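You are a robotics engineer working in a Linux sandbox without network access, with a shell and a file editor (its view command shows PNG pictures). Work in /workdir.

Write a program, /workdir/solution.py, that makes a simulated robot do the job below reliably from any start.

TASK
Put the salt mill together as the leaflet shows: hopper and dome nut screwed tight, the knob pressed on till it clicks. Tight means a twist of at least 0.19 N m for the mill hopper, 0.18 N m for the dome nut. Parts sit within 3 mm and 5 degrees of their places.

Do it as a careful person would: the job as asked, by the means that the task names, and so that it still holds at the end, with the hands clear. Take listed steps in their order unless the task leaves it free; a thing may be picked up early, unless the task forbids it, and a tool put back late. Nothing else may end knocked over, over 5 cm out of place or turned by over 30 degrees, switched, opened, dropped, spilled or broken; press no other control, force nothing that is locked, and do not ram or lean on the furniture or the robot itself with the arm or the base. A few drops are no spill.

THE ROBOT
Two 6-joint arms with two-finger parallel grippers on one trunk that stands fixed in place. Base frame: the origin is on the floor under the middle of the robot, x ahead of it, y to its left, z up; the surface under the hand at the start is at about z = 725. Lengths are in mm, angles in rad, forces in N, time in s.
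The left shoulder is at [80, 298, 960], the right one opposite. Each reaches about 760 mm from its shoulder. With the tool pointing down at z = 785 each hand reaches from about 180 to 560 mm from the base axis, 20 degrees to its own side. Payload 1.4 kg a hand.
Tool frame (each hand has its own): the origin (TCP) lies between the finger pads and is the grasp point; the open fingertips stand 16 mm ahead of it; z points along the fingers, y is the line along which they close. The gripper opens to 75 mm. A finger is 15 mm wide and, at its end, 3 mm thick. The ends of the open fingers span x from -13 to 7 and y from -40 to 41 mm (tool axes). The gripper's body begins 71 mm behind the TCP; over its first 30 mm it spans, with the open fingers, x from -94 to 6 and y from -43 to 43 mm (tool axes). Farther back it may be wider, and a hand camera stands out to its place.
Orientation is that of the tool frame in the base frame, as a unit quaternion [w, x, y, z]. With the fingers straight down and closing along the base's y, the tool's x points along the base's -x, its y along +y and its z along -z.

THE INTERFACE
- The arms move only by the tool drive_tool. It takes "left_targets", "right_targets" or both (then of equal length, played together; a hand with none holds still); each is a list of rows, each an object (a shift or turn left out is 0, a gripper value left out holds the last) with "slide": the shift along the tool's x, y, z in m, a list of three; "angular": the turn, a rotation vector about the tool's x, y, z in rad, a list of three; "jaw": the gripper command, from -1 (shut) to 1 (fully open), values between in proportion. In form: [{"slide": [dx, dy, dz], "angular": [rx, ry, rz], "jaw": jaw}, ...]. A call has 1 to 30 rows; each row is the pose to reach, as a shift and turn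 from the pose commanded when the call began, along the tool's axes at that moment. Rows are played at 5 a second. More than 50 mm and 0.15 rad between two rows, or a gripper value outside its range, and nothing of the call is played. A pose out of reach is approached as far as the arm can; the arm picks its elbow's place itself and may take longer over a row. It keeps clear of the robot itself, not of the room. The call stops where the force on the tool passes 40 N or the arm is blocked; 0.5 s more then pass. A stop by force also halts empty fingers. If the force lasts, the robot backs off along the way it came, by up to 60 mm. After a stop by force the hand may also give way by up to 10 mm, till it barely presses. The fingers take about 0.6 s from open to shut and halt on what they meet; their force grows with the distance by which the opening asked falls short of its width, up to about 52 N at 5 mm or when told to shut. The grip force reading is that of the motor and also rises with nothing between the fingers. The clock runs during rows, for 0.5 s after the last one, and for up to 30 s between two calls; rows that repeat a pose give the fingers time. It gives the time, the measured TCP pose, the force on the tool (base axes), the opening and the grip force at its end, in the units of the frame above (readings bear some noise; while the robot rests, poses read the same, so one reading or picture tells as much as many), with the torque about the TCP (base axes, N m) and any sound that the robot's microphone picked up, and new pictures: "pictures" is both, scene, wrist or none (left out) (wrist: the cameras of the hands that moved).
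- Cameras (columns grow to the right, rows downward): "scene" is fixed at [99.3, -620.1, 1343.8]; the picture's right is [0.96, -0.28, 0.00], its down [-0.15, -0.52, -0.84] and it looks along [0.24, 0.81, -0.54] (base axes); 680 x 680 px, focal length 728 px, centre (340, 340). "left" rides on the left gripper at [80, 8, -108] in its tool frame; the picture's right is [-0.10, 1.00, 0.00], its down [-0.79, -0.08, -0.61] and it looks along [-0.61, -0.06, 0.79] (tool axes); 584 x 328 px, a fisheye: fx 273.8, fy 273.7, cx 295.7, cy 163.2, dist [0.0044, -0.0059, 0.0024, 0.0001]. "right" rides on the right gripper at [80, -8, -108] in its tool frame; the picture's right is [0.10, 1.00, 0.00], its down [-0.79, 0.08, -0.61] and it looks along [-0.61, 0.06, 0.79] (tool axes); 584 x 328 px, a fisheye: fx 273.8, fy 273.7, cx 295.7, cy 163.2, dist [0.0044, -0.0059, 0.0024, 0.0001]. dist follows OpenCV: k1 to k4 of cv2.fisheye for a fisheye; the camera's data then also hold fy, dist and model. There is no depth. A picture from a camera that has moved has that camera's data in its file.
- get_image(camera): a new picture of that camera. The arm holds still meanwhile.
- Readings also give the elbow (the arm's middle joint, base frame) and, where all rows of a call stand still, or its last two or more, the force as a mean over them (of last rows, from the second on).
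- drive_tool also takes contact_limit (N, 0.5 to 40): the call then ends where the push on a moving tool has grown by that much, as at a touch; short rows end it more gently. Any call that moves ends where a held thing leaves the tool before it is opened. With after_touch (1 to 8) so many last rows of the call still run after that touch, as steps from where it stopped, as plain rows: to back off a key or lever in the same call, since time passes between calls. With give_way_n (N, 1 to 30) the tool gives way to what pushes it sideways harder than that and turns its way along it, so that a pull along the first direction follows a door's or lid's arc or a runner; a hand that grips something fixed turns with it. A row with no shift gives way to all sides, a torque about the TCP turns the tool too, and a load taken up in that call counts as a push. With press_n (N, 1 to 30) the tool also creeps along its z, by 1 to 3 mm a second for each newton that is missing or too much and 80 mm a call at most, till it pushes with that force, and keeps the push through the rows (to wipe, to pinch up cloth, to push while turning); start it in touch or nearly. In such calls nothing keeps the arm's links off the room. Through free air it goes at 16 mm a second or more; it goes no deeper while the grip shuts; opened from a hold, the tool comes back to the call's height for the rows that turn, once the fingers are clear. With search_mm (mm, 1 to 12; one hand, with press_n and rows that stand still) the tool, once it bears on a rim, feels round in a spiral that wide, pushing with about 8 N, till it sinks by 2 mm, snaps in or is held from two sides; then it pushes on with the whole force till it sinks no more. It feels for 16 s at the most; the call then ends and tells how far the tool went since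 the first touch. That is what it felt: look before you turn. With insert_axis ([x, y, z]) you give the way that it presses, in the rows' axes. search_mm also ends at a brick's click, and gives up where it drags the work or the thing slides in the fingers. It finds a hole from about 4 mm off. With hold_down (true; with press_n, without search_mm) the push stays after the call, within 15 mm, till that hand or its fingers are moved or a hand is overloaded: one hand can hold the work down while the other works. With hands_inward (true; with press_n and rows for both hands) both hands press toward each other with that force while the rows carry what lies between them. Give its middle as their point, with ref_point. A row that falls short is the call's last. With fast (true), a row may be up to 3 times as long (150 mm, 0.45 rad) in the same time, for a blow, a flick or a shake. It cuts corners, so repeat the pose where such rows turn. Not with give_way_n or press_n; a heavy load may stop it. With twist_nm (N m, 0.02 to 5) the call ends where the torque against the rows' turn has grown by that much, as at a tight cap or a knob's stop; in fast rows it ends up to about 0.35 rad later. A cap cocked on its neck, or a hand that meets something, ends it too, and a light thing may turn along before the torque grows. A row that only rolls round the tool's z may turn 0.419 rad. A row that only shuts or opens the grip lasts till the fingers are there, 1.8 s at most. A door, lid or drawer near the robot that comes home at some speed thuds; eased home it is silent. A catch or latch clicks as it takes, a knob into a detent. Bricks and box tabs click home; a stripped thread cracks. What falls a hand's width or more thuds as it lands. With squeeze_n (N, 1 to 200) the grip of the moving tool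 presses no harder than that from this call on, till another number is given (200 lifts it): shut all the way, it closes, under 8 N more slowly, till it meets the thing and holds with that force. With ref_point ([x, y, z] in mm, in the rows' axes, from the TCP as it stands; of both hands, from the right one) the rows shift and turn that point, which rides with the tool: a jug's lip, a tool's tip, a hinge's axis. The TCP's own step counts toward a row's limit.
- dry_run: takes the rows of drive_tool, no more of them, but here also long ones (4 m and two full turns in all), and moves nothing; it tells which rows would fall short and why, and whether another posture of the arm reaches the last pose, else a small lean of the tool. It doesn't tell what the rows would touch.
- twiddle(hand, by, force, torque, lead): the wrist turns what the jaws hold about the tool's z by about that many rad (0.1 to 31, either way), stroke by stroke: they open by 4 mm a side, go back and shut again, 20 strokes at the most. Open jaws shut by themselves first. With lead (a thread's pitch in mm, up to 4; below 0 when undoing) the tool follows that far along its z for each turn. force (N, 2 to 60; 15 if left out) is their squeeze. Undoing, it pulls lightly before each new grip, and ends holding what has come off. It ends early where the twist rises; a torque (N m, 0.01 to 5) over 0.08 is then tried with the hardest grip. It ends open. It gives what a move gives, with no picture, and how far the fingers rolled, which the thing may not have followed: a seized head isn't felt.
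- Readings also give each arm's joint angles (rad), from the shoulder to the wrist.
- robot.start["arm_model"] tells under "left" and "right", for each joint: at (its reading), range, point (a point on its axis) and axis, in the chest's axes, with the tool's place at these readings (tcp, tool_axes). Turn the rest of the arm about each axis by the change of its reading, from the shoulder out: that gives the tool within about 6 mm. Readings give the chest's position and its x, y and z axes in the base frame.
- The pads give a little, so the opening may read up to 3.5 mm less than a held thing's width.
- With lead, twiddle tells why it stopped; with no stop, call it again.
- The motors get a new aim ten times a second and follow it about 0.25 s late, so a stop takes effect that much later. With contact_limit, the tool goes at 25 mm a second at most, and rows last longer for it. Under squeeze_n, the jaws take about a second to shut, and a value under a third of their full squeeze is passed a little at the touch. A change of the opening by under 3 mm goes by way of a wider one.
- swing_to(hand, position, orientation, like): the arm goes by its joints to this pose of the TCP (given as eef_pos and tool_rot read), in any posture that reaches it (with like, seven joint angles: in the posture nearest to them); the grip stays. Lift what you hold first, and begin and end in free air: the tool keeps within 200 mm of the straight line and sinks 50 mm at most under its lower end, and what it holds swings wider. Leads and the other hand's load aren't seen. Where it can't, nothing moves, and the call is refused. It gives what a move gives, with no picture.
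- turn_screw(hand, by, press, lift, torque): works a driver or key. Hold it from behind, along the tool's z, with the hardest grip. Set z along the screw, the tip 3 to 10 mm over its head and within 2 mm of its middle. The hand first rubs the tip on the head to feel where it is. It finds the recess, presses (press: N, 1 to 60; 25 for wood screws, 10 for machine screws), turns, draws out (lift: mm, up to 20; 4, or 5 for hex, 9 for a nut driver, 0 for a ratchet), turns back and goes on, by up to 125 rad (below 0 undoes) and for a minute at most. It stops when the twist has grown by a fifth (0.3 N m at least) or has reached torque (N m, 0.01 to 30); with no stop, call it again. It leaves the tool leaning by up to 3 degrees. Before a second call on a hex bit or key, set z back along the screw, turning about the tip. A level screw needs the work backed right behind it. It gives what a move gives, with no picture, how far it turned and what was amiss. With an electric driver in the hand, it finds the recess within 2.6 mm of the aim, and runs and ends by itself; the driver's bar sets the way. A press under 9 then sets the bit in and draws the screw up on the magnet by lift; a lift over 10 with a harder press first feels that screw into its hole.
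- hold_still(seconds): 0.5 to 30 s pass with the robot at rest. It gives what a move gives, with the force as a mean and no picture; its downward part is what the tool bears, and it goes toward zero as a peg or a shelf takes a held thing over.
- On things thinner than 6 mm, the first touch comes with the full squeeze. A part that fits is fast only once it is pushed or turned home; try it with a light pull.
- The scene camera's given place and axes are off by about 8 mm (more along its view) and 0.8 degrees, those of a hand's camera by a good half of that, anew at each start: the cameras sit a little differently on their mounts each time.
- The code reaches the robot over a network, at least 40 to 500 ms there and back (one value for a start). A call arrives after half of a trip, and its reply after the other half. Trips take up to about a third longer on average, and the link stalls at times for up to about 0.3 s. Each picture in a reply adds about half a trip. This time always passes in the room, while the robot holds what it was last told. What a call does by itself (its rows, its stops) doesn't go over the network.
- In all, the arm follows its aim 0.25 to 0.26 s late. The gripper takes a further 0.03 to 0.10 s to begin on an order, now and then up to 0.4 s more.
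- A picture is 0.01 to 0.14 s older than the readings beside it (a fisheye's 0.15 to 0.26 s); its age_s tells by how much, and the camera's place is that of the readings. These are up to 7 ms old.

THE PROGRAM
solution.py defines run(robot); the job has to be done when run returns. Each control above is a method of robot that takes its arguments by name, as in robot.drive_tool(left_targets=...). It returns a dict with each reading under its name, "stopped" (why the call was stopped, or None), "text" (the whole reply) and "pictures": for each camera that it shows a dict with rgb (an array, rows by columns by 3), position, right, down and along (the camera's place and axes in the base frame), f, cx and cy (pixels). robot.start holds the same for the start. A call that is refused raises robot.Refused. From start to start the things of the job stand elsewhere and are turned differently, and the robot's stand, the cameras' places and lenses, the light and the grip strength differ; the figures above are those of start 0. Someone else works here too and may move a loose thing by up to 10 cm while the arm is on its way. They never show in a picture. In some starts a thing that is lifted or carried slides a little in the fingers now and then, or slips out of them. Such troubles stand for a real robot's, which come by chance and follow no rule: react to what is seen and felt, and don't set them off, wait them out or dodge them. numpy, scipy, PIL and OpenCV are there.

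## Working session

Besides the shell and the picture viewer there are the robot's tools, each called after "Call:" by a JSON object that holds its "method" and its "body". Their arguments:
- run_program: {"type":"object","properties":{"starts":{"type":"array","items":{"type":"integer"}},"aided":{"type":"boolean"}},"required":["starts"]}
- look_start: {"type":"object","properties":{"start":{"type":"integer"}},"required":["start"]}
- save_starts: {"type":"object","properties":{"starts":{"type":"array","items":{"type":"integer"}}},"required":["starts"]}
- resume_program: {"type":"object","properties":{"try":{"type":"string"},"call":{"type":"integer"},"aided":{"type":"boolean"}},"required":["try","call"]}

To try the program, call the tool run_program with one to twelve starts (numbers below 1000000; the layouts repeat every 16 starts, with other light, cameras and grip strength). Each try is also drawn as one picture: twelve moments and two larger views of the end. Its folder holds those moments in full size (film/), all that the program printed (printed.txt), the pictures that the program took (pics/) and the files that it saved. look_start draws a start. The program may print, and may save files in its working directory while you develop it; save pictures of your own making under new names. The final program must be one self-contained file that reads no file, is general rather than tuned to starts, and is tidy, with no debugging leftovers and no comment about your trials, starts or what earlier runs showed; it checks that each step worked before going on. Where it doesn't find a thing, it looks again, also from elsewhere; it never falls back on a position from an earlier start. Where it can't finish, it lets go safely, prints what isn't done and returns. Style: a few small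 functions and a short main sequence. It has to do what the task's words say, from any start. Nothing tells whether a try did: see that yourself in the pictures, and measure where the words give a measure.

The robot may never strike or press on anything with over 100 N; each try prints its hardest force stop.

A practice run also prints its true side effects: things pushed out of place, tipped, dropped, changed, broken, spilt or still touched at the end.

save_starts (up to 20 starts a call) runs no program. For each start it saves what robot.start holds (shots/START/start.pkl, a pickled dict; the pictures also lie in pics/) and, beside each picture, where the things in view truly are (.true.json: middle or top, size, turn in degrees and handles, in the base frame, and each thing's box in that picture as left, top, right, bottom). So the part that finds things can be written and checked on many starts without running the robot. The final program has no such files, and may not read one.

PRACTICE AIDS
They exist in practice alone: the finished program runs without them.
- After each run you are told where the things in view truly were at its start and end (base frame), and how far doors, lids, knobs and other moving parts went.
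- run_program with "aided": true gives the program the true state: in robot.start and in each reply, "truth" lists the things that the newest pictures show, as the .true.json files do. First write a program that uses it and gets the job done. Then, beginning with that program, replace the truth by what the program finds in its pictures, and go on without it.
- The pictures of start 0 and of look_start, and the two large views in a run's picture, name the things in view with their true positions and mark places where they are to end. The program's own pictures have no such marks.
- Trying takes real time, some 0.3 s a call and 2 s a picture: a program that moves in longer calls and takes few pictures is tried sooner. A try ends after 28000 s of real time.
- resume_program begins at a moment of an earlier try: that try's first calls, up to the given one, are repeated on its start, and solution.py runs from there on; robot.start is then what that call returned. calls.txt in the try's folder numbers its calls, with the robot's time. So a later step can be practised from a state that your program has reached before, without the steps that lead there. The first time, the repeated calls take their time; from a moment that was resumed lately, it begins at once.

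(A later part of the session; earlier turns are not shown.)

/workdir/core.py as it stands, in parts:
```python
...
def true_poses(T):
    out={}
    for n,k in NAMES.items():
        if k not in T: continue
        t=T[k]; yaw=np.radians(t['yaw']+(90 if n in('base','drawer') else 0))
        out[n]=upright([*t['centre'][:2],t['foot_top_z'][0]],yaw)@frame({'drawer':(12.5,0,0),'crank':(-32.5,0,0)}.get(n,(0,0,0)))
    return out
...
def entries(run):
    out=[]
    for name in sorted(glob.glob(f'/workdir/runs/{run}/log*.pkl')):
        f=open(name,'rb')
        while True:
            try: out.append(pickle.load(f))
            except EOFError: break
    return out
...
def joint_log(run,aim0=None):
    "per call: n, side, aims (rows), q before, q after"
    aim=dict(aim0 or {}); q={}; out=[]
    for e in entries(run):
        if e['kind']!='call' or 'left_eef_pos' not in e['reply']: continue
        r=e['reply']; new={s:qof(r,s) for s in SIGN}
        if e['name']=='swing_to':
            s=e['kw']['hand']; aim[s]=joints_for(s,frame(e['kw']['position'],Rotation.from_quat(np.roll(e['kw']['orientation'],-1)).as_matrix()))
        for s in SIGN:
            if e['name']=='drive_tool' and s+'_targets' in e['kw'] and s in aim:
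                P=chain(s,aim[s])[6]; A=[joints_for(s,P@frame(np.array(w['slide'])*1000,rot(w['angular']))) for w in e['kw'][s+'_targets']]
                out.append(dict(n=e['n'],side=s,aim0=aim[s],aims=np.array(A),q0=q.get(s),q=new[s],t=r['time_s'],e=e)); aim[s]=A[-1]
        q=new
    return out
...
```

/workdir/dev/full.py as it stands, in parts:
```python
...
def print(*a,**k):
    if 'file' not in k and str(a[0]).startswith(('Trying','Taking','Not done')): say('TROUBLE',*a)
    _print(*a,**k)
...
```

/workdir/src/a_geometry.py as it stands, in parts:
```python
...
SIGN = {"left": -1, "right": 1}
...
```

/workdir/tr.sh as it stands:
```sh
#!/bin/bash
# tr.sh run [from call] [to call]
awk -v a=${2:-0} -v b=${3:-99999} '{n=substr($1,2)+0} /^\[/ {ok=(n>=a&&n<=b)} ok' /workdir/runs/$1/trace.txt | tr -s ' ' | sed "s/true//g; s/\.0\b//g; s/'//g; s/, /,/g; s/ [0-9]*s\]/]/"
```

```bash
cd /workdir; cat > moves.py <<'E'
from core import *
import sys
for d in sorted(glob.glob('runs/'+sys.argv[1])):
    run=d.split('/')[1]; T={}; prev=None
    for e in entries(run):
        if e['kind']!='call': continue
        r=e['reply']; new={t['name']:t for t in r.get('truth') or []}
        if 'left_eef_pos' in r:
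            for n,t in new.items():
                if n in T and np.linalg.norm(np.subtract(t['centre'],T[n]['centre']))>15:
                    dist={s:np.linalg.norm(np.subtract(r[s+'_eef_pos'],t['centre'])) for s in SIGN}
                    if min(dist.values())>70 and t['foot_top_z'][0]<735 and T[n]['foot_top_z'][0]<735:
                        print(run,e['n'],r['time_s'],n,T[n]['centre'],t['centre'],'L',np.round(prev['left_eef_pos']),np.round(r['left_eef_pos']),'R',np.round(prev['right_eef_pos']),np.round(r['right_eef_pos']))
            prev=r
        T.update(new)
E
./py moves.py '027_*'; grep -h "TROUBLE" runs/02[4-7]_*/trace.txt | sed 's/^\[[0-9]* [0-9]*s\]//' | sort | uniq -c | sort -rn | head -30
```

```text
027_start80 6 12.9 ale bottle [470.0, 490.0, 828.0] [365.0, 490.0, 828.0] L [330. 260. 990.] [341. 149. 984.] R [ 299. -349. 1024.] [ 299. -349. 1024.]
027_start80 8 16.6 ale bottle [365.0, 490.0, 828.0] [470.0, 390.0, 828.0] L [341. 149. 984.] [330.  28. 980.] R [ 299. -349. 1024.] [ 299. -349. 1025.]
027_start80 12 24.3 ale bottle [470.0, 390.0, 828.0] [365.0, 490.0, 828.0] L [ 322.   59. 1047.] [330. 170. 967.] R [ 299. -349. 1025.] [ 299. -349. 1025.]
027_start80 14 27.9 ale bottle [365.0, 490.0, 828.0] [470.0, 490.0, 828.0] L [330. 170. 967.] [ 304.  352. 1024.] R [ 299. -349. 1025.] [ 299. -349. 1026.]
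027_start80 28 60.8 ale bottle [470.0, 490.0, 828.0] [470.0, 390.0, 828.0] L [279. 222. 930.] [265.  78. 894.] R [ 312. -353. 1025.] [ 313. -354. 1025.]
027_start80 32 69.1 ale bottle [470.0, 390.0, 828.0] [365.0, 490.0, 828.0] L [377. 110. 918.] [326. 169. 882.] R [ 313. -354. 1026.] [ 313. -354. 1026.]
027_start80 34 73.3 ale bottle [365.0, 490.0, 828.0] [470.0, 490.0, 828.0] L [326. 169. 882.] [398. 247. 924.] R [ 313. -354. 1026.] [ 313. -354. 1027.]
027_start80 53 132.7 ale bottle [470.0, 490.0, 828.0] [470.0, 390.0, 828.0] L [ 313.  352. 1023.] [286.  27. 781.] R [ 313. -355. 1022.] [ 313. -355. 1023.]
027_start80 60 142.5 ale bottle [470.0, 390.0, 828.0] [365.0, 390.0, 828.0] L [290.  26. 775.] [309. -64. 776.] R [ 313. -356. 1023.] [ 313. -356. 1023.]
027_start80 66 154.5 mill hopper [303.0, 149.0, 752.0] [282.0, 65.0, 752.0] L [306. -61. 785.] [283. 272. 806.] R [ 314. -356. 1023.] [ 314. -356. 1024.]
027_start80 66 154.5 ale bottle [365.0, 390.0, 828.0] [470.0, 490.0, 828.0] L [306. -61. 785.] [283. 272. 806.] R [ 314. -356. 1023.] [ 314. -356. 1024.]
027_start80 75 170.9 ale bottle [470.0, 490.0, 828.0] [470.0, 390.0, 828.0] L [288. 274. 795.] [321.  48. 823.] R [ 314. -356. 1024.] [ 314. -356. 1024.]
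027_start80 134 288.6 mill hopper [262.0, 56.0, 754.0] [265.0, 78.0, 754.0] L [321.  51. 772.] [282. 236. 777.] R [ 315. -357. 1024.] [ 315. -357. 1024.]
027_start80 134 288.6 ale bottle [470.0, 390.0, 828.0] [470.0, 490.0, 828.0] L [321.  51. 772.] [282. 236. 777.] R [ 315. -357. 1024.] [ 315. -357. 1024.]
027_start80 142 305.9 ale bottle [470.0, 490.0, 828.0] [470.0, 390.0, 828.0] L [299. 206. 899.] [287.  63. 892.] R [ 315. -357. 1024.] [ 315. -357. 1024.]
027_start80 146 313.9 ale bottle [470.0, 390.0, 828.0] [365.0, 490.0, 828.0] L [397.  96. 915.] [346. 156. 876.] R [ 315. -357. 1024.] [ 315. -357. 1024.]
027_start80 148 318.2 ale bottle [365.0, 490.0, 828.0] [470.0, 490.0, 828.0] L [346. 156. 876.] [417. 232. 919.] R [ 315. -357. 1024.] [ 315. -357. 1024.]
027_start80 173 380.8 ale bottle [470.0, 490.0, 828.0] [470.0, 390.0, 828.0] L [283. 245. 792.] [341.  35. 819.] R [ 314. -352. 1021.] [ 315. -353. 1022.]
027_start80 188 411.1 ale bottle [470.0, 390.0, 828.0] [470.0, 490.0, 828.0] L [398.  39. 830.] [ 315.  350. 1020.] R [ 315. -353. 1022.] [ 315. -353. 1022.]
027_start80 213 473.3 ale bottle [470.0, 490.0, 828.0] [365.0, 390.0, 828.0] L [ 317.  351. 1023.] [306. -60. 787.] R [ 314. -351. 1019.] [ 315. -351. 1020.]
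027_start80 239 513.6 ale bottle [365.0, 390.0, 828.0] [470.0, 390.0, 828.0] L [468.  50. 826.] [411.  30. 827.] R [ 316. -352. 1021.] [ 316. -352. 1021.]
027_start80 247 528.6 ale bottle [470.0, 390.0, 828.0] [365.0, 490.0, 828.0] L [401.  24. 870.] [376. 165. 789.] R [ 316. -352. 1021.] [ 316. -352. 1021.]
027_start80 255 540.9 ale bottle [365.0, 490.0, 828.0] [470.0, 390.0, 828.0] L [377. 162. 783.] [399.  23. 859.] R [ 316. -352. 1021.] [ 316. -352. 1021.]
027_start80 279 586.7 ale bottle [470.0, 390.0, 828.0] [470.0, 490.0, 828.0] L [402.  25. 858.] [383. 284. 837.] R [ 317. -353. 1020.] [ 318. -353. 1020.]
027_start80 290 602.9 ale bottle [470.0, 490.0, 828.0] [470.0, 390.0, 828.0] L [386. 282. 826.] [398.  27. 906.] R [ 319. -353. 1021.] [ 319. -353. 1021.]
027_start80 327 659.3 ale bottle [470.0, 390.0, 828.0] [470.0, 490.0, 828.0] L [406.  21. 934.] [288. 233. 937.] R [ 314. -351. 1024.] [ 314. -351. 1024.]
027_start80 329 663.4 ale bottle [470.0, 490.0, 828.0] [470.0, 390.0, 828.0] L [288. 233. 937.] [278.  87. 894.] R [ 314. -351. 1024.] [ 314. -352. 1024.]
027_start80 331 666.7 ale bottle [470.0, 390.0, 828.0] [365.0, 490.0, 828.0] L [278.  87. 894.] [390. 120. 920.] R [ 314. -352. 1024.] [ 314. -352. 1024.]
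027_start80 335 675.6 ale bottle [365.0, 490.0, 828.0] [470.0, 490.0, 828.0] L [339. 179. 883.] [408. 259. 926.] R [ 314. -352. 1024.] [ 315. -352. 1025.]
027_start80 357 729.3 ale bottle [470.0, 490.0, 828.0] [470.0, 390.0, 828.0] L [268. 244. 932.] [254. 101. 895.] R [ 314. -353. 1021.] [ 314. -353. 1021.]
027_start80 359 734.1 ale bottle [470.0, 390.0, 828.0] [365.0, 490.0, 828.0] L [254. 101. 895.] [366. 134. 918.] R [ 314. -353. 1021.] [ 314. -354. 1021.]
027_start80 361 740.0 ale bottle [365.0, 490.0, 828.0] [470.0, 490.0, 828.0] L [366. 134. 918.] [317. 191. 886.] R [ 314. -354. 1021.] [ 315. -354. 1022.]
027_start80 385 801.0 ale bottle [470.0, 490.0, 828.0] [470.0, 390.0, 828.0] L [289. 224. 932.] [274.  81. 893.] R [ 315. -354. 1020.] [ 315. -354. 1020.]
027_start80 389 809.1 ale bottle [470.0, 390.0, 828.0] [365.0, 490.0, 828.0] L [386. 114. 915.] [336. 170. 883.] R [ 315. -354. 1021.] [ 315. -354. 1021.]
027_start80 391 813.3 ale bottle [365.0, 490.0, 828.0] [470.0, 490.0, 828.0] L [336. 170. 883.] [407. 250. 924.] R [ 315. -354. 1021.] [ 315. -354. 1021.]
027_start81 8 15.8 ale bottle [570.0, 390.0, 828.0] [465.0, 390.0, 828.0] L [341. 148. 986.] [330.  29. 979.] R [ 300. -350. 1024.] [ 300. -350. 1024.]
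027_start81 12 22.6 ale bottle [465.0, 390.0, 828.0] [570.0, 390.0, 828.0] L [ 320.   59. 1047.] [331. 169. 967.] R [ 300. -350. 1024.] [ 300. -350. 1025.]
027_start81 14 25.8 ale bottle [570.0, 390.0, 828.0] [570.0, 290.0, 828.0] L [331. 169. 967.] [ 304.  351. 1025.] R [ 300. -350. 1025.] [ 300. -350. 1025.]
027_start81 26 52.7 ale bottle [570.0, 290.0, 828.0] [570.0, 390.0, 828.0] L [ 305.  351. 1027.] [376. 126. 900.] R [ 296. -345. 1016.] [ 296. -345. 1016.]
027_start81 28 55.9 ale bottle [570.0, 390.0, 828.0] [465.0, 390.0, 828.0] L [376. 126. 900.] [371. -12. 891.] R [ 296. -345. 1016.] [ 296. -345. 1016.]
027_start81 34 66.8 ale bottle [465.0, 390.0, 828.0] [570.0, 390.0, 828.0] L [434.  77. 879.] [499. 146. 916.] R [ 296. -345. 1016.] [ 296. -345. 1016.]
027_start81 38 76.7 ale bottle [570.0, 390.0, 828.0] [570.0, 290.0, 828.0] L [436. 139. 895.] [ 285.  352. 1018.] R [ 295. -345. 1016.] [ 295. -345. 1016.]
027_start81 68 140.6 ale bottle [570.0, 290.0, 828.0] [570.0, 390.0, 828.0] L [ 282.  352. 1017.] [475.  63. 805.] R [ 298. -345. 1024.] [ 298. -346. 1025.]
027_start81 94 180.1 ale bottle [570.0, 390.0, 828.0] [465.0, 390.0, 828.0] L [430. 153. 782.] [423. -40. 814.] R [ 299. -346. 1028.] [ 299. -346. 1028.]
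027_start81 112 207.9 ale bottle [465.0, 390.0, 828.0] [570.0, 390.0, 828.0] L [443. -36. 776.] [453. -35. 778.] R [ 299. -347. 1029.] [ 299. -347. 1029.]
027_start81 120 225.1 ale bottle [570.0, 390.0, 828.0] [570.0, 290.0, 828.0] L [477. -36. 816.] [ 289.  351. 1019.] R [ 299. -347. 1029.] [ 299. -347. 1029.]
027_start81 124 237.0 ale bottle [570.0, 290.0, 828.0] [570.0, 390.0, 828.0] L [ 289.  351. 1020.] [ 289.  352. 1021.] R [427. -46. 770.] [480. -49. 762.]
027_start81 130 252.3 ale bottle [570.0, 390.0, 828.0] [570.0, 290.0, 828.0] L [ 290.  352. 1021.] [ 290.  352. 1022.] R [478. -45. 812.] [ 299. -343. 1025.]
027_start81 131 257.3 ale bottle [570.0, 290.0, 828.0] [570.0, 390.0, 828.0] L [ 290.  352. 1022.] [365.  49. 782.] R [ 299. -343. 1025.] [ 299. -343. 1025.]
027_start81 159 294.7 ale bottle [465.0, 390.0, 828.0] [570.0, 390.0, 828.0] L [548.  58. 767.] [359. 158. 764.] R [ 300. -344. 1028.] [ 300. -344. 1028.]
027_start81 165 305.1 ale bottle [570.0, 390.0, 828.0] [570.0, 290.0, 828.0] L [365. 156. 780.] [ 290.  354. 1015.] R [ 300. -344. 1028.] [ 300. -344. 1028.]
027_start81 186 340.7 ale bottle [570.0, 290.0, 828.0] [570.0, 390.0, 828.0] L [ 291.  354. 1017.] [ 291.  354. 1017.] R [439.  18. 859.] [367. 144. 787.]
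027_start81 196 355.7 ale bottle [570.0, 390.0, 828.0] [570.0, 290.0, 828.0] L [ 297.  355. 1049.] [ 297.  355. 1049.] R [367. 144. 818.] [ 300. -345. 1019.]
027_start81 197 359.8 ale bottle [570.0, 290.0, 828.0] [570.0, 390.0, 828.0] L [ 297.  355. 1049.] [379. 111. 901.] R [ 300. -345. 1019.] [ 300. -345. 1019.]
027_start81 199 362.8 ale bottle [570.0, 390.0, 828.0] [465.0, 390.0, 828.0] L [379. 111. 901.] [373. -28. 892.] R [ 300. -345. 1019.] [ 300. -345. 1019.]
027_start81 203 369.9 ale bottle [465.0, 390.0, 828.0] [570.0, 390.0, 828.0] L [483.   5. 908.] [435.  65. 881.] R [ 300. -345. 1019.] [ 301. -345. 1019.]
027_start81 209 384.8 ale bottle [570.0, 390.0, 828.0] [570.0, 290.0, 828.0] L [440. 124. 899.] [ 292.  351. 1016.] R [ 301. -345. 1020.] [ 301. -345. 1020.]
027_start81 222 416.7 ale bottle [570.0, 290.0, 828.0] [570.0, 390.0, 828.0] L [ 294.  351. 1017.] [ 295.  351. 1017.] R [ 442. -242.  900.] [370. 173. 786.]
027_start81 230 428.6 ale bottle [570.0, 390.0, 828.0] [570.0, 290.0, 828.0] L [ 296.  351. 1018.] [ 296.  351. 1018.] R [373. 169. 771.] [440.  12. 852.]
027_start81 231 435.8 ale bottle [570.0, 290.0, 828.0] [465.0, 390.0, 828.0] L [ 296.  351. 1018.] [504. 125. 781.] R [440.  12. 852.] [440.  12. 850.]
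027_start81 255 465.9 ale bottle [570.0, 390.0, 828.0] [465.0, 390.0, 828.0] L [502. 125. 778.] [565. 189. 830.] R [ 299. -344. 1019.] [ 300. -344. 1020.]
027_start81 264 477.7 ale bottle [465.0, 390.0, 828.0] [570.0, 390.0, 828.0] L [565. 193. 809.] [436.  32. 896.] R [ 300. -344. 1020.] [ 300. -344. 1020.]
027_start81 333 583.8 ale bottle [570.0, 390.0, 828.0] [465.0, 390.0, 828.0] L [370. 248. 797.] [442.  34. 975.] R [ 300. -347. 1026.] [ 300. -347. 1027.]
027_start81 401 746.9 ale bottle [570.0, 390.0, 828.0] [465.0, 390.0, 828.0] L [439. 178. 778.] [441.  29. 957.] R [ 299. -346. 1028.] [ 299. -346. 1028.]
027_start81 442 791.8 ale bottle [465.0, 390.0, 828.0] [570.0, 290.0, 828.0] L [444.  28. 904.] [ 290.  351. 1023.] R [316.   2. 924.] [316.   2. 924.]
027_start81 451 810.3 ale bottle [570.0, 290.0, 828.0] [570.0, 390.0, 828.0] L [ 291.  351. 1024.] [ 291.  351. 1024.] R [ 456. -281.  766.] [439.  17. 946.]
027_start81 479 846.4 ale bottle [465.0, 390.0, 828.0] [570.0, 290.0, 828.0] L [321.  30. 921.] [ 291.  352. 1018.] R [441.  16. 921.] [441.  16. 921.]
027_start81 504 894.4 ale bottle [570.0, 290.0, 828.0] [570.0, 390.0, 828.0] L [ 293.  353. 1020.] [ 293.  353. 1020.] R [ 477. -193.  770.] [451.  13. 951.]
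027_start81 509 902.6 ale bottle [570.0, 390.0, 828.0] [465.0, 390.0, 828.0] L [404. 156. 924.] [404. 156. 924.] R [441.  13. 947.] [441.  14. 934.]
027_start81 532 928.6 ale bottle [465.0, 390.0, 828.0] [570.0, 390.0, 828.0] L [403. 155. 921.] [402. 156. 921.] R [445.  16. 930.] [ 298. -344. 1026.]
027_start81 543 948.5 ale bottle [570.0, 390.0, 828.0] [465.0, 390.0, 828.0] L [ 356. -138.  770.] [446.  34. 945.] R [ 298. -345. 1028.] [ 298. -345. 1028.]
027_start81 570 980.9 ale bottle [465.0, 390.0, 828.0] [570.0, 290.0, 828.0] L [444.  30. 945.] [ 288.  350. 1023.] R [319.   4. 926.] [319.   4. 926.]
027_start81 571 984.2 ale bottle [570.0, 290.0, 828.0] [570.0, 390.0, 828.0] L [ 288.  350. 1023.] [ 288.  350. 1024.] R [319.   4. 926.] [435. -80. 910.]
027_start81 578 996.0 ale bottle [570.0, 390.0, 828.0] [465.0, 390.0, 828.0] L [ 288.  350. 1024.] [442.  36. 955.] R [448. -41. 887.] [448. -41. 887.]
027_start81 657 1264.7 ale bottle [465.0, 390.0, 828.0] [570.0, 390.0, 828.0] L [446.  31. 954.] [ 291.  351. 1022.] R [428. -81. 899.] [428. -81. 899.]
027_start81 658 1271.9 ale bottle [570.0, 390.0, 828.0] [570.0, 290.0, 828.0] L [ 291.  351. 1022.] [ 292.  352. 1023.] R [428. -81. 899.] [ 418. -156.  794.]
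027_start81 667 1283.9 ale bottle [570.0, 290.0, 828.0] [570.0, 390.0, 828.0] L [ 292.  352. 1024.] [ 292.  352. 1024.] R [ 416. -154.  781.] [439. -54. 962.]
027_start81 668 1290.8 ale bottle [570.0, 390.0, 828.0] [570.0, 290.0, 828.0] L [ 292.  352. 1024.] [306.  25. 918.] R [439. -54. 962.] [440. -54. 962.]
027_start81 681 1303.8 ale bottle [570.0, 290.0, 828.0] [465.0, 390.0, 828.0] L [306.  24. 919.] [306.  24. 919.] R [439. -51. 917.] [437. -50. 919.]
027_start81 684 1308.1 ale bottle [465.0, 390.0, 828.0] [570.0, 290.0, 828.0] L [306.  24. 919.] [306.  24. 920.] R [438. -51. 918.] [439. -50. 957.]
027_start81 688 1317.1 ale bottle [570.0, 290.0, 828.0] [570.0, 390.0, 828.0] L [306.  23. 920.] [ 290.  351. 1018.] R [439. -50. 957.] [439. -50. 957.]
027_start81 692 1332.3 ale bottle [570.0, 390.0, 828.0] [570.0, 290.0, 828.0] L [ 290.  352. 1018.] [ 291.  352. 1018.] R [372.  26. 811.] [ 301. -346. 1019.]
027_start82 4 7.5 ale bottle [620.0, 340.0, 828.0] [620.0, 440.0, 828.0] L [ 291.  164. 1017.] [331. 260. 989.] R [ 299. -350. 1024.] [ 299. -350. 1024.]
027_start82 8 14.7 ale bottle [620.0, 440.0, 828.0] [515.0, 340.0, 828.0] L [342. 148. 986.] [331.  28. 979.] R [ 299. -350. 1024.] [ 300. -350. 1025.]
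027_start82 12 21.2 ale bottle [515.0, 340.0, 828.0] [620.0, 440.0, 828.0] L [ 320.   59. 1046.] [331. 169. 967.] R [ 300. -350. 1025.] [ 300. -350. 1025.]
027_start82 28 53.1 ale bottle [620.0, 440.0, 828.0] [515.0, 440.0, 828.0] L [432. 177. 900.] [418.  32. 891.] R [ 298. -359. 1020.] [ 298. -359. 1020.]
027_start82 34 63.7 ale bottle [515.0, 440.0, 828.0] [620.0, 440.0, 828.0] L [478. 121. 887.] [553. 198. 925.] R [ 298. -360. 1021.] [ 298. -360. 1021.]
027_start82 41 78.6 ale bottle [620.0, 440.0, 828.0] [620.0, 340.0, 828.0] L [ 313.  353. 1022.] [ 313.  353. 1023.] R [ 421. -163.  902.] [418. -21. 892.]
027_start82 43 81.7 ale bottle [620.0, 340.0, 828.0] [515.0, 440.0, 828.0] L [ 313.  353. 1023.] [ 313.  353. 1023.] R [418. -21. 892.] [530. -55. 915.]
027_start82 45 85.8 ale bottle [515.0, 440.0, 828.0] [620.0, 440.0, 828.0] L [ 313.  353. 1023.] [ 313.  353. 1023.] R [530. -55. 915.] [ 474. -115.  882.]
027_start82 47 89.5 ale bottle [620.0, 440.0, 828.0] [620.0, 340.0, 828.0] L [ 313.  353. 1023.] [ 313.  353. 1024.] R [ 474. -115.  882.] [ 542. -188.  921.]
027_start82 49 93.6 ale bottle [620.0, 340.0, 828.0] [620.0, 440.0, 828.0] L [ 313.  353. 1024.] [ 314.  353. 1024.] R [ 542. -188.  921.] [ 483. -176.  896.]
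027_start82 53 114.2 ale bottle [620.0, 440.0, 828.0] [515.0, 440.0, 828.0] L [ 314.  354. 1025.] [395.  -5. 819.] R [ 298. -356. 1024.] [ 298. -356. 1024.]
027_start82 64 127.8 ale bottle [515.0, 440.0, 828.0] [620.0, 440.0, 828.0] L [395.  -4. 800.] [428. 192. 794.] R [ 299. -356. 1025.] [ 299. -357. 1026.]
027_start82 70 136.5 ale bottle [620.0, 440.0, 828.0] [515.0, 440.0, 828.0] L [428. 194. 817.] [442.  91. 808.] R [ 299. -357. 1026.] [ 299. -357. 1026.]
027_start82 101 191.6 ale bottle [515.0, 440.0, 828.0] [620.0, 440.0, 828.0] L [524.  -5. 823.] [ 314.  352. 1022.] R [ 300. -358. 1029.] [ 300. -358. 1029.]
027_start82 102 196.5 ale bottle [620.0, 440.0, 828.0] [620.0, 340.0, 828.0] L [ 314.  352. 1022.] [ 313.  352. 1022.] R [ 300. -358. 1029.] [440. -68. 775.]
< truncated lines 98-485 >
...e bottle [415.0, 440.0, 828.0] [520.0, 440.0, 828.0] L [447.  26. 941.] [447.  26. 926.] R [ 457. -119.  937.] [ 457. -119.  937.]
027_start90 389 730.8 ale bottle [520.0, 440.0, 828.0] [415.0, 440.0, 828.0] L [ 296.  358. 1029.] [310.  32. 934.] R [446.  20. 951.] [447.  20. 952.]
027_start90 404 745.3 ale bottle [415.0, 440.0, 828.0] [520.0, 440.0, 828.0] L [327.  26. 925.] [327.  26. 925.] R [444.  18. 928.] [444.  18. 926.]
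027_start90 413 753.8 ale bottle [520.0, 440.0, 828.0] [415.0, 440.0, 828.0] L [328.  26. 925.] [328.  26. 925.] R [445.  19. 926.] [442.  17. 925.]
027_start90 414 754.9 ale bottle [415.0, 440.0, 828.0] [520.0, 440.0, 828.0] L [328.  26. 925.] [328.  26. 925.] R [442.  17. 925.] [444.  19. 926.]
027_start90 421 762.8 ale bottle [520.0, 440.0, 828.0] [415.0, 440.0, 828.0] L [328.  26. 925.] [328.  26. 926.] R [444.  19. 901.] [443.  18. 928.]
027_start90 425 771.0 ale bottle [415.0, 440.0, 828.0] [520.0, 440.0, 828.0] L [329.  26. 926.] [ 297.  358. 1019.] R [442.  18. 928.] [443.  18. 930.]
027_start90 426 776.6 ale bottle [520.0, 440.0, 828.0] [520.0, 540.0, 828.0] L [ 297.  358. 1019.] [ 297.  358. 1020.] R [443.  18. 930.] [386. -74. 786.]
027_start90 433 788.5 ale bottle [520.0, 540.0, 828.0] [520.0, 440.0, 828.0] L [ 298.  359. 1020.] [ 298.  359. 1020.] R [384. -71. 775.] [447.  14. 948.]
027_start90 434 794.8 ale bottle [520.0, 440.0, 828.0] [415.0, 440.0, 828.0] L [ 298.  359. 1020.] [304.  50. 932.] R [447.  14. 948.] [446.  15. 949.]
027_start90 451 810.1 ale bottle [415.0, 440.0, 828.0] [520.0, 440.0, 828.0] L [305.  49. 933.] [305.  49. 933.] R [448.  15. 925.] [447.  16. 918.]
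027_start90 454 813.4 ale bottle [520.0, 440.0, 828.0] [415.0, 440.0, 828.0] L [305.  48. 934.] [305.  48. 934.] R [447.  17. 921.] [447.  16. 922.]
027_start90 455 814.4 ale bottle [415.0, 440.0, 828.0] [520.0, 440.0, 828.0] L [305.  48. 934.] [305.  48. 934.] R [447.  16. 922.] [448.  18. 918.]
027_start90 462 824.0 ale bottle [520.0, 440.0, 828.0] [415.0, 440.0, 828.0] L [306.  48. 934.] [306.  48. 934.] R [440.  21. 909.] [441.  21. 940.]
027_start90 474 848.9 ale bottle [415.0, 440.0, 828.0] [520.0, 440.0, 828.0] L [336.  20. 771.] [448.  29. 944.] R [ 312. -347. 1022.] [ 312. -347. 1022.]
027_start90 478 856.1 ale bottle [415.0, 440.0, 828.0] [520.0, 440.0, 828.0] L [448.  29. 945.] [446.  27. 936.] R [ 451. -119.  896.] [ 451. -118.  896.]
027_start90 530 909.8 ale bottle [520.0, 440.0, 828.0] [415.0, 440.0, 828.0] L [446.  26. 921.] [450.  23. 951.] R [ 453. -115.  898.] [ 453. -115.  898.]
027_start90 534 916.5 ale bottle [415.0, 440.0, 828.0] [520.0, 440.0, 828.0] L [450.  23. 952.] [ 297.  356. 1025.] R [ 453. -115.  898.] [ 454. -115.  898.]
027_start90 541 932.1 ale bottle [520.0, 440.0, 828.0] [415.0, 440.0, 828.0] L [ 297.  356. 1026.] [449.  30. 955.] R [452. -42. 896.] [452. -42. 896.]
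027_start90 543 934.8 ale bottle [415.0, 440.0, 828.0] [520.0, 440.0, 828.0] L [449.  30. 955.] [452.  22. 918.] R [452. -42. 896.] [452. -42. 896.]
027_start90 617 1177.3 ale bottle [520.0, 440.0, 828.0] [415.0, 440.0, 828.0] L [455.  25. 916.] [450.  25. 954.] R [445. -41. 892.] [445. -41. 892.]
027_start90 622 1186.5 ale bottle [415.0, 440.0, 828.0] [520.0, 440.0, 828.0] L [450.  25. 954.] [ 293.  355. 1022.] R [434. -84. 908.] [434. -84. 908.]
027_start90 623 1193.2 ale bottle [520.0, 440.0, 828.0] [520.0, 540.0, 828.0] L [ 293.  355. 1022.] [ 294.  355. 1024.] R [434. -84. 908.] [ 310. -110.  797.]
027_start90 632 1205.3 ale bottle [520.0, 540.0, 828.0] [520.0, 440.0, 828.0] L [ 294.  355. 1024.] [ 294.  355. 1024.] R [ 308. -110.  787.] [457. -54. 968.]
027_start90 663 1260.9 ale bottle [520.0, 440.0, 828.0] [520.0, 540.0, 828.0] L [ 295.  356. 1019.] [ 295.  356. 1020.] R [373.  28. 816.] [ 315. -348. 1018.]
027_start91 4 9.0 ale bottle [365.0, 390.0, 828.0] [470.0, 390.0, 828.0] L [264.  75. 993.] [331. 260. 989.] R [ 299. -350. 1022.] [ 299. -350. 1022.]
027_start91 8 17.2 ale bottle [470.0, 390.0, 828.0] [365.0, 390.0, 828.0] L [342. 148. 985.] [331.  28. 979.] R [ 299. -350. 1023.] [ 299. -350. 1023.]
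027_start91 10 20.6 ale bottle [365.0, 390.0, 828.0] [470.0, 290.0, 828.0] L [331.  28. 979.] [ 321.   60. 1046.] R [ 299. -350. 1023.] [ 300. -350. 1024.]
027_start91 12 24.5 ale bottle [470.0, 290.0, 828.0] [470.0, 390.0, 828.0] L [ 321.   60. 1046.] [330. 171. 967.] R [ 300. -350. 1024.] [ 300. -350. 1024.]
027_start91 14 28.0 ale bottle [470.0, 390.0, 828.0] [470.0, 290.0, 828.0] L [330. 171. 967.] [ 302.  350. 1024.] R [ 300. -350. 1024.] [ 300. -350. 1024.]
027_start91 26 57.2 ale bottle [470.0, 290.0, 828.0] [470.0, 390.0, 828.0] L [ 303.  350. 1026.] [273. 128. 898.] R [ 295. -350. 1019.] [ 295. -350. 1019.]
027_start91 28 60.7 ale bottle [470.0, 390.0, 828.0] [470.0, 290.0, 828.0] L [273. 128. 898.] [267.  -9. 889.] R [ 295. -350. 1019.] [ 295. -350. 1019.]
027_start91 30 63.9 ale bottle [470.0, 290.0, 828.0] [365.0, 390.0, 828.0] L [267.  -9. 889.] [378.  24. 906.] R [ 295. -350. 1019.] [ 295. -350. 1019.]
027_start91 34 72.5 ale bottle [365.0, 390.0, 828.0] [470.0, 390.0, 828.0] L [325.  84. 876.] [396. 150. 917.] R [ 295. -350. 1019.] [ 295. -351. 1019.]
027_start91 38 83.6 ale bottle [470.0, 390.0, 828.0] [470.0, 290.0, 828.0] L [335. 140. 896.] [ 292.  347. 1020.] R [ 294. -351. 1019.] [ 294. -351. 1019.]
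027_start91 60 142.8 ale bottle [470.0, 290.0, 828.0] [470.0, 390.0, 828.0] L [310. -26. 775.] [346. 184. 773.] R [ 301. -351. 1021.] [ 301. -351. 1022.]
027_start91 66 153.2 mill drawer [352.0, 90.0, 746.0] [270.0, 92.0, 746.0] L [345. 184. 792.] [342.  93. 801.] R [ 301. -351. 1022.] [ 301. -351. 1022.]
027_start91 66 153.2 ale bottle [470.0, 390.0, 828.0] [365.0, 390.0, 828.0] L [345. 184. 792.] [342.  93. 801.] R [ 301. -351. 1022.] [ 301. -351. 1022.]
027_start91 72 162.2 ale bottle [470.0, 390.0, 828.0] [365.0, 390.0, 828.0] L [278. 148. 903.] [271.   9. 894.] R [ 301. -351. 1022.] [ 301. -351. 1022.]
027_start91 74 165.6 ale bottle [365.0, 390.0, 828.0] [470.0, 390.0, 828.0] L [271.   9. 894.] [382.  43. 904.] R [ 301. -351. 1022.] [ 301. -351. 1022.]
027_start91 82 184.8 ale bottle [470.0, 390.0, 828.0] [470.0, 290.0, 828.0] L [340. 158. 898.] [ 297.  349. 1022.] R [ 301. -351. 1022.] [ 301. -351. 1022.]
027_start91 96 227.5 ale bottle [470.0, 290.0, 828.0] [470.0, 390.0, 828.0] L [ 298.  350. 1022.] [316.  98. 806.] R [ 300. -350. 1020.] [ 300. -351. 1020.]
027_start91 111 252.2 ale bottle [470.0, 390.0, 828.0] [470.0, 290.0, 828.0] L [322. 144. 798.] [ 297.  349. 1019.] R [ 301. -351. 1021.] [ 301. -351. 1021.]
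027_start91 112 259.2 ale bottle [470.0, 290.0, 828.0] [470.0, 390.0, 828.0] L [ 297.  349. 1019.] [ 297.  349. 1019.] R [ 301. -351. 1021.] [298.  91. 808.]
027_start91 124 278.0 ale bottle [470.0, 390.0, 828.0] [470.0, 290.0, 828.0] L [ 298.  349. 1020.] [ 298.  349. 1020.] R [296.  88. 786.] [317. -46. 812.]
027_start91 150 346.3 ale bottle [470.0, 290.0, 828.0] [470.0, 390.0, 828.0] L [ 297.  347. 1019.] [ 298.  347. 1020.] R [ 303. -350. 1020.] [468.  69. 820.]
027_start91 165 375.4 ale bottle [470.0, 390.0, 828.0] [470.0, 290.0, 828.0] L [ 298.  347. 1021.] [ 299.  347. 1021.] R [276. 162. 786.] [ 302. -351. 1018.]
027_start91 167 383.6 ale bottle [470.0, 290.0, 828.0] [365.0, 290.0, 828.0] L [ 299.  347. 1021.] [445. -36. 854.] R [ 302. -351. 1018.] [ 303. -351. 1018.]
027_start91 180 401.2 ale bottle [365.0, 290.0, 828.0] [470.0, 390.0, 828.0] L [448. -38. 817.] [413.  13. 816.] R [ 303. -351. 1018.] [ 304. -351. 1019.]
027_start91 257 539.1 ale bottle [365.0, 390.0, 828.0] [365.0, 290.0, 828.0] L [404.  25. 886.] [ 246. -120.  818.] R [ 302. -350. 1020.] [ 302. -349. 1020.]
027_start91 264 551.9 ale bottle [365.0, 290.0, 828.0] [365.0, 390.0, 828.0] L [ 251. -117.  799.] [401.  25. 974.] R [ 303. -349. 1020.] [ 304. -349. 1021.]
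027_start91 265 559.3 ale bottle [365.0, 390.0, 828.0] [470.0, 290.0, 828.0] L [401.  25. 974.] [400.  25. 974.] R [ 304. -349. 1021.] [280.   5. 838.]
027_start91 269 566.8 ale bottle [470.0, 290.0, 828.0] [365.0, 390.0, 828.0] L [400.  25. 974.] [402.  24. 865.] R [285.   7. 832.] [285.   6. 832.]
027_start91 321 705.3 ale bottle [365.0, 390.0, 828.0] [470.0, 290.0, 828.0] L [406.  25. 897.] [ 297.  349. 1026.] R [ 306. -350. 1024.] [ 306. -350. 1024.]
027_start91 332 733.3 ale bottle [470.0, 290.0, 828.0] [365.0, 390.0, 828.0] L [ 296.  349. 1026.] [245.  33. 962.] R [403.  12. 958.] [404.  12. 958.]
027_start91 342 743.6 ale bottle [470.0, 290.0, 828.0] [365.0, 390.0, 828.0] L [277.  30. 926.] [277.  30. 926.] R [403.  14. 953.] [403.  14. 937.]
027_start91 382 792.8 ale bottle [365.0, 390.0, 828.0] [470.0, 390.0, 828.0] L [276.  31. 923.] [ 287.  346. 1023.] R [404.  15. 916.] [404.  15. 918.]
027_start91 383 794.3 ale bottle [470.0, 390.0, 828.0] [470.0, 290.0, 828.0] L [ 287.  346. 1023.] [ 301.  348. 1021.] R [404.  15. 918.] [404.  15. 918.]
027_start91 394 826.4 ale bottle [470.0, 290.0, 828.0] [365.0, 390.0, 828.0] L [ 303.  347. 1022.] [246.  29. 965.] R [400.  14. 949.] [400.  15. 949.]
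027_start91 399 832.3 ale bottle [470.0, 290.0, 828.0] [365.0, 390.0, 828.0] L [278.  28. 929.] [278.  28. 929.] R [399.  12. 941.] [399.  10. 932.]
027_start91 428 869.2 ale bottle [365.0, 390.0, 828.0] [470.0, 390.0, 828.0] L [277.  29. 926.] [ 277.  346. 1024.] R [404.  14. 925.] [404.  14. 927.]
027_start91 429 871.0 ale bottle [470.0, 390.0, 828.0] [470.0, 290.0, 828.0] L [ 277.  346. 1024.] [ 301.  347. 1019.] R [404.  14. 927.] [404.  14. 927.]
027_start91 443 898.6 ale bottle [470.0, 290.0, 828.0] [470.0, 390.0, 828.0] L [ 302.  347. 1020.] [258. 136. 904.] R [ 301. -350. 1019.] [ 301. -350. 1019.]
027_start91 445 901.9 ale bottle [470.0, 390.0, 828.0] [470.0, 290.0, 828.0] L [258. 136. 904.] [247.  -0. 895.] R [ 301. -350. 1019.] [ 301. -350. 1020.]
027_start91 447 905.4 ale bottle [470.0, 290.0, 828.0] [365.0, 390.0, 828.0] L [247.  -0. 895.] [361.  32. 912.] R [ 301. -350. 1020.] [ 301. -351. 1020.]
027_start91 449 910.0 ale bottle [365.0, 390.0, 828.0] [470.0, 390.0, 828.0] L [361.  32. 912.] [306.  91. 879.] R [ 301. -351. 1020.] [ 301. -351. 1020.]
027_start91 455 924.8 ale bottle [470.0, 390.0, 828.0] [470.0, 290.0, 828.0] L [318. 149. 904.] [ 298.  348. 1021.] R [ 302. -351. 1020.] [ 302. -351. 1020.]
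027_start91 477 975.8 ale bottle [470.0, 290.0, 828.0] [470.0, 390.0, 828.0] L [ 299.  350. 1022.] [333. 137. 929.] R [403.  12. 955.] [403.  12. 955.]
027_start91 506 1015.2 ale bottle [365.0, 390.0, 828.0] [470.0, 390.0, 828.0] L [332. 139. 927.] [332. 139. 926.] R [404.  18. 936.] [ 301. -349. 1021.]
027_start91 525 1052.1 ale bottle [470.0, 390.0, 828.0] [365.0, 390.0, 828.0] L [402.  29. 933.] [401.  28. 927.] R [303. -65. 927.] [303. -65. 928.]
027_start91 526 1053.2 ale bottle [365.0, 390.0, 828.0] [470.0, 390.0, 828.0] L [401.  28. 927.] [402.  28. 928.] R [303. -65. 928.] [303. -64. 928.]
027_start91 557 1087.4 ale bottle [470.0, 390.0, 828.0] [365.0, 390.0, 828.0] L [403.  24. 930.] [403.  25. 920.] R [304. -63. 928.] [304. -63. 928.]
027_start91 567 1100.7 ale bottle [365.0, 390.0, 828.0] [470.0, 290.0, 828.0] L [404.  24. 949.] [ 298.  348. 1018.] R [304. -62. 928.] [304. -62. 928.]
027_start91 573 1115.0 ale bottle [470.0, 290.0, 828.0] [365.0, 390.0, 828.0] L [ 299.  348. 1018.] [401.  31. 956.] R [414. -43. 891.] [414. -43. 891.]
027_start91 630 1356.4 ale bottle [365.0, 390.0, 828.0] [470.0, 390.0, 828.0] L [406.  23. 917.] [406.  24. 917.] R [403. -38. 890.] [402. -37. 890.]
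027_start91 650 1379.9 ale bottle [470.0, 390.0, 828.0] [365.0, 390.0, 828.0] L [410.  26. 917.] [409.  25. 918.] R [398. -36. 890.] [406. -39. 888.]
027_start91 657 1400.0 ale bottle [365.0, 390.0, 828.0] [470.0, 390.0, 828.0] L [404.  25. 956.] [339. 185. 788.] R [ 301. -351. 1022.] [ 301. -352. 1022.]
027_start91 666 1415.2 ale bottle [470.0, 390.0, 828.0] [470.0, 290.0, 828.0] L [347. 184. 780.] [417. -44. 960.] R [ 302. -352. 1023.] [ 302. -352. 1023.]
     12  TROUBLE Trying to see that the drawer has stayed home: no free way
      5  TROUBLE Trying to put the drawer in: the drawer is not where it was seen
      4  TROUBLE Trying to screw the dome nut tight: the dome nut does not get tight
      4  TROUBLE Trying to put the spindle in: it found no way there; nothing moved
      4  TROUBLE Trying to put the hopper on: the hopper was not found
      3  TROUBLE Trying to push the drawer home: the drawer does not go home
      3  TROUBLE Not done: see that the drawer has stayed home
      2  TROUBLE Trying to see that the drawer has stayed home: the drawer does not go home
      2  TROUBLE Trying to put the spindle in: the spindle has gone down beside its place
      2  TROUBLE Trying to put the lid on: the lid is not where it was seen
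      2  TROUBLE Trying to put the drawer in: the drawer was not found
      2  TROUBLE Trying to put the dome nut on: the dome nut is not where it was seen
      1  TROUBLE Trying to put the lid on: stopped in row 6 (right hand): the held thing left the tool; the commanded pose is now the measured one
      1  TROUBLE Trying to put the hopper on: the hopper is not where it was seen
      1  TROUBLE Trying to put the hopper on: stopped in row 8 (right hand): the held thing left the tool; the commanded pose is now the measured one
      1  TROUBLE Trying to put the hopper on: stopped in row 6 (left hand): the held thing left the tool; the commanded pose is now the measured one
      1  TROUBLE Trying to put the hopper on: stopped in row 12 (left hand): the held thing left the tool; the commanded pose is now the measured one
      1  TROUBLE Trying to put the drawer in: the drawer does not enter its bay
      1  TROUBLE Trying to put the drawer in: the collar is not where it was seen
      1  TROUBLE Trying to put the drawer in: stopped in row 10 (right hand): the held thing left the tool; the commanded pose is now the measured one
      1  TROUBLE Trying to put the drawer in: stopped in row 1 (left hand): the held thing left the tool; the commanded pose is now the measured one
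      1  TROUBLE Trying to put the dome nut on: there is no free way
      1  TROUBLE Trying to put the crank on: stopped in row 6 (right hand): the held thing left the tool; the commanded pose is now the measured one
      1  TROUBLE Trying to put the collar on: the collar is not where it was seen
      1  TROUBLE Trying to put the burr ring in: the burr ring is not where it was seen
      1  TROUBLE Trying to put the burr ring in: no free way
      1  TROUBLE Trying to press the knob on: the mill is not where it stood
      1  TROUBLE Trying to draw the base within reach: the lid is not where it was seen
      1  TROUBLE Trying to draw the base within reach: stopped in row 3 (left hand): the force on the tool passed its limit at 40 N (the readings are from after the stop); the commanded pose is now the measured one
      1  TROUBLE Taking the hands away: it found no way there; nothing moved
```

```bash
cd /workdir; ./tr.sh 027_start86 | grep -n -A40 "CHECKPOINT put the burr" | cut -c1-260
```

```text
80:[199] CHECKPOINT put the burr ring in call 199 real 422 cpu 32
81-[202] measure spindle 1 q0.47 d [ 0.5 0.1 -0.3] r [-0. -0. -0.] at [609.3 189.4 730.7] 62 sup [63] ([618,200] y-117 t0 z731)
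82-[209] grip spindle 1 q0.47 d [ 1. -0.8 -0. ] r [-0.5 0. -0. ] at [610.6 189.8 730.6] 62 sup [49] ([618,200] y-117 t0 z731)
83-[212] offer [spindle] [[-34.5,26.1,-0.4],[42.9,32.1,-0.2]] -1 ([462,22] y-138 t1 z832)
84-[214] measure base 3 q0.51 d [ 0.6 0.2 -0.1] r [-0. 0. -0.3] at [455.7 13. 724.9] -5 sup [194] ([468,19] y-94 t0 z725)
85-[214] watcher [] [-1.8,-0.8,0.6] 0.489 78
86-[214] grip spindle 1 q0.56 d [-1.5 1.4 1. ] r [ 0.5 0.1 -0. ] at [449. 17.2 833. ] 41 sup [194,78] ([462,22] y-138 t1 z832)
87-[219] measure base 3 q0.56 d [-0.5 -0. 0.3] r [-0. 0. -0.] at [455.2 13. 725.3] -5 sup [180] ([468,19] y-94 t0 z725)
88-[219] watcher [] [-1.3,-0.1,-0.1] 0.446 83
89-[219] grip spindle 1 q0.50 d [0.1 0.3 0.6] r [-0.2 -0.9 -0. ] at [456.4 13.7 822.3] 40 sup [180,83] ([477,15] y-138 t9 z819)
90-[222] EXTRA left hand out of reach,approached as far as the arm can row 1 (row 1: the arm would meet the other arm; short by 4 mm and 0.017 rad)
91-[227] over [spindle] 82 [-1.1,0.6,98.7] [0.8,-0.6,0] ([475,16] y-138 t11 z809)
92-[228] dipped [spindle] [-2.1,1.2,84] ([475,16] y-138 t12 z794)
93-[229] slid [spindle] [-1.5,-0.4,83.7] ([476,14] y-138 t12 z794)
94-[230] EXTRA left hand out of reach,approached as far as the arm can row 1 (row 1: the arm would meet the other arm; short by 21 mm and 0.052 rad)
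95-[231] righted [spindle] [-0.6,-1,84.5] ([476,14] y-138 t12 z794)
96-[232] EXTRA left hand out of reach,approached as far as the arm can row 3 (row 3: the arm would meet the other arm; short by 8 mm and 0.017 rad)
97-[233] lowered [spindle] 11.5 [0.27,-0.189] ([477,14] y-138 t12 z794)
98-[234] EXTRA left hand out of reach,approached as far as the arm can row 2 (row 2: the arm would meet the other arm; short by 8 mm and 0.017 rad)
99-[235] lowered [spindle] 10.1 [1.1,-0.8] ([477,13] y-138 t12 z792)
100-[236] EXTRA left hand out of reach,approached as far as the arm can row 2 (row 2: the arm would meet the other arm; short by 8 mm and 0.017 rad)
101-[236] TROUBLE Trying to put the spindle in: it found no way there; nothing moved
102-[236] TROUBLE Trying to put the spindle in: it found no way there; nothing moved
103-[236] TROUBLE Trying to put the spindle in: it found no way there; nothing moved
104-[236] TROUBLE Trying to put the spindle in: it found no way there; nothing moved
105-[236] TROUBLE Not done: put the spindle in
106-[236] TROUBLE Taking the hands away: it found no way there; nothing moved
107-[236] END real 493 cpu 35
```

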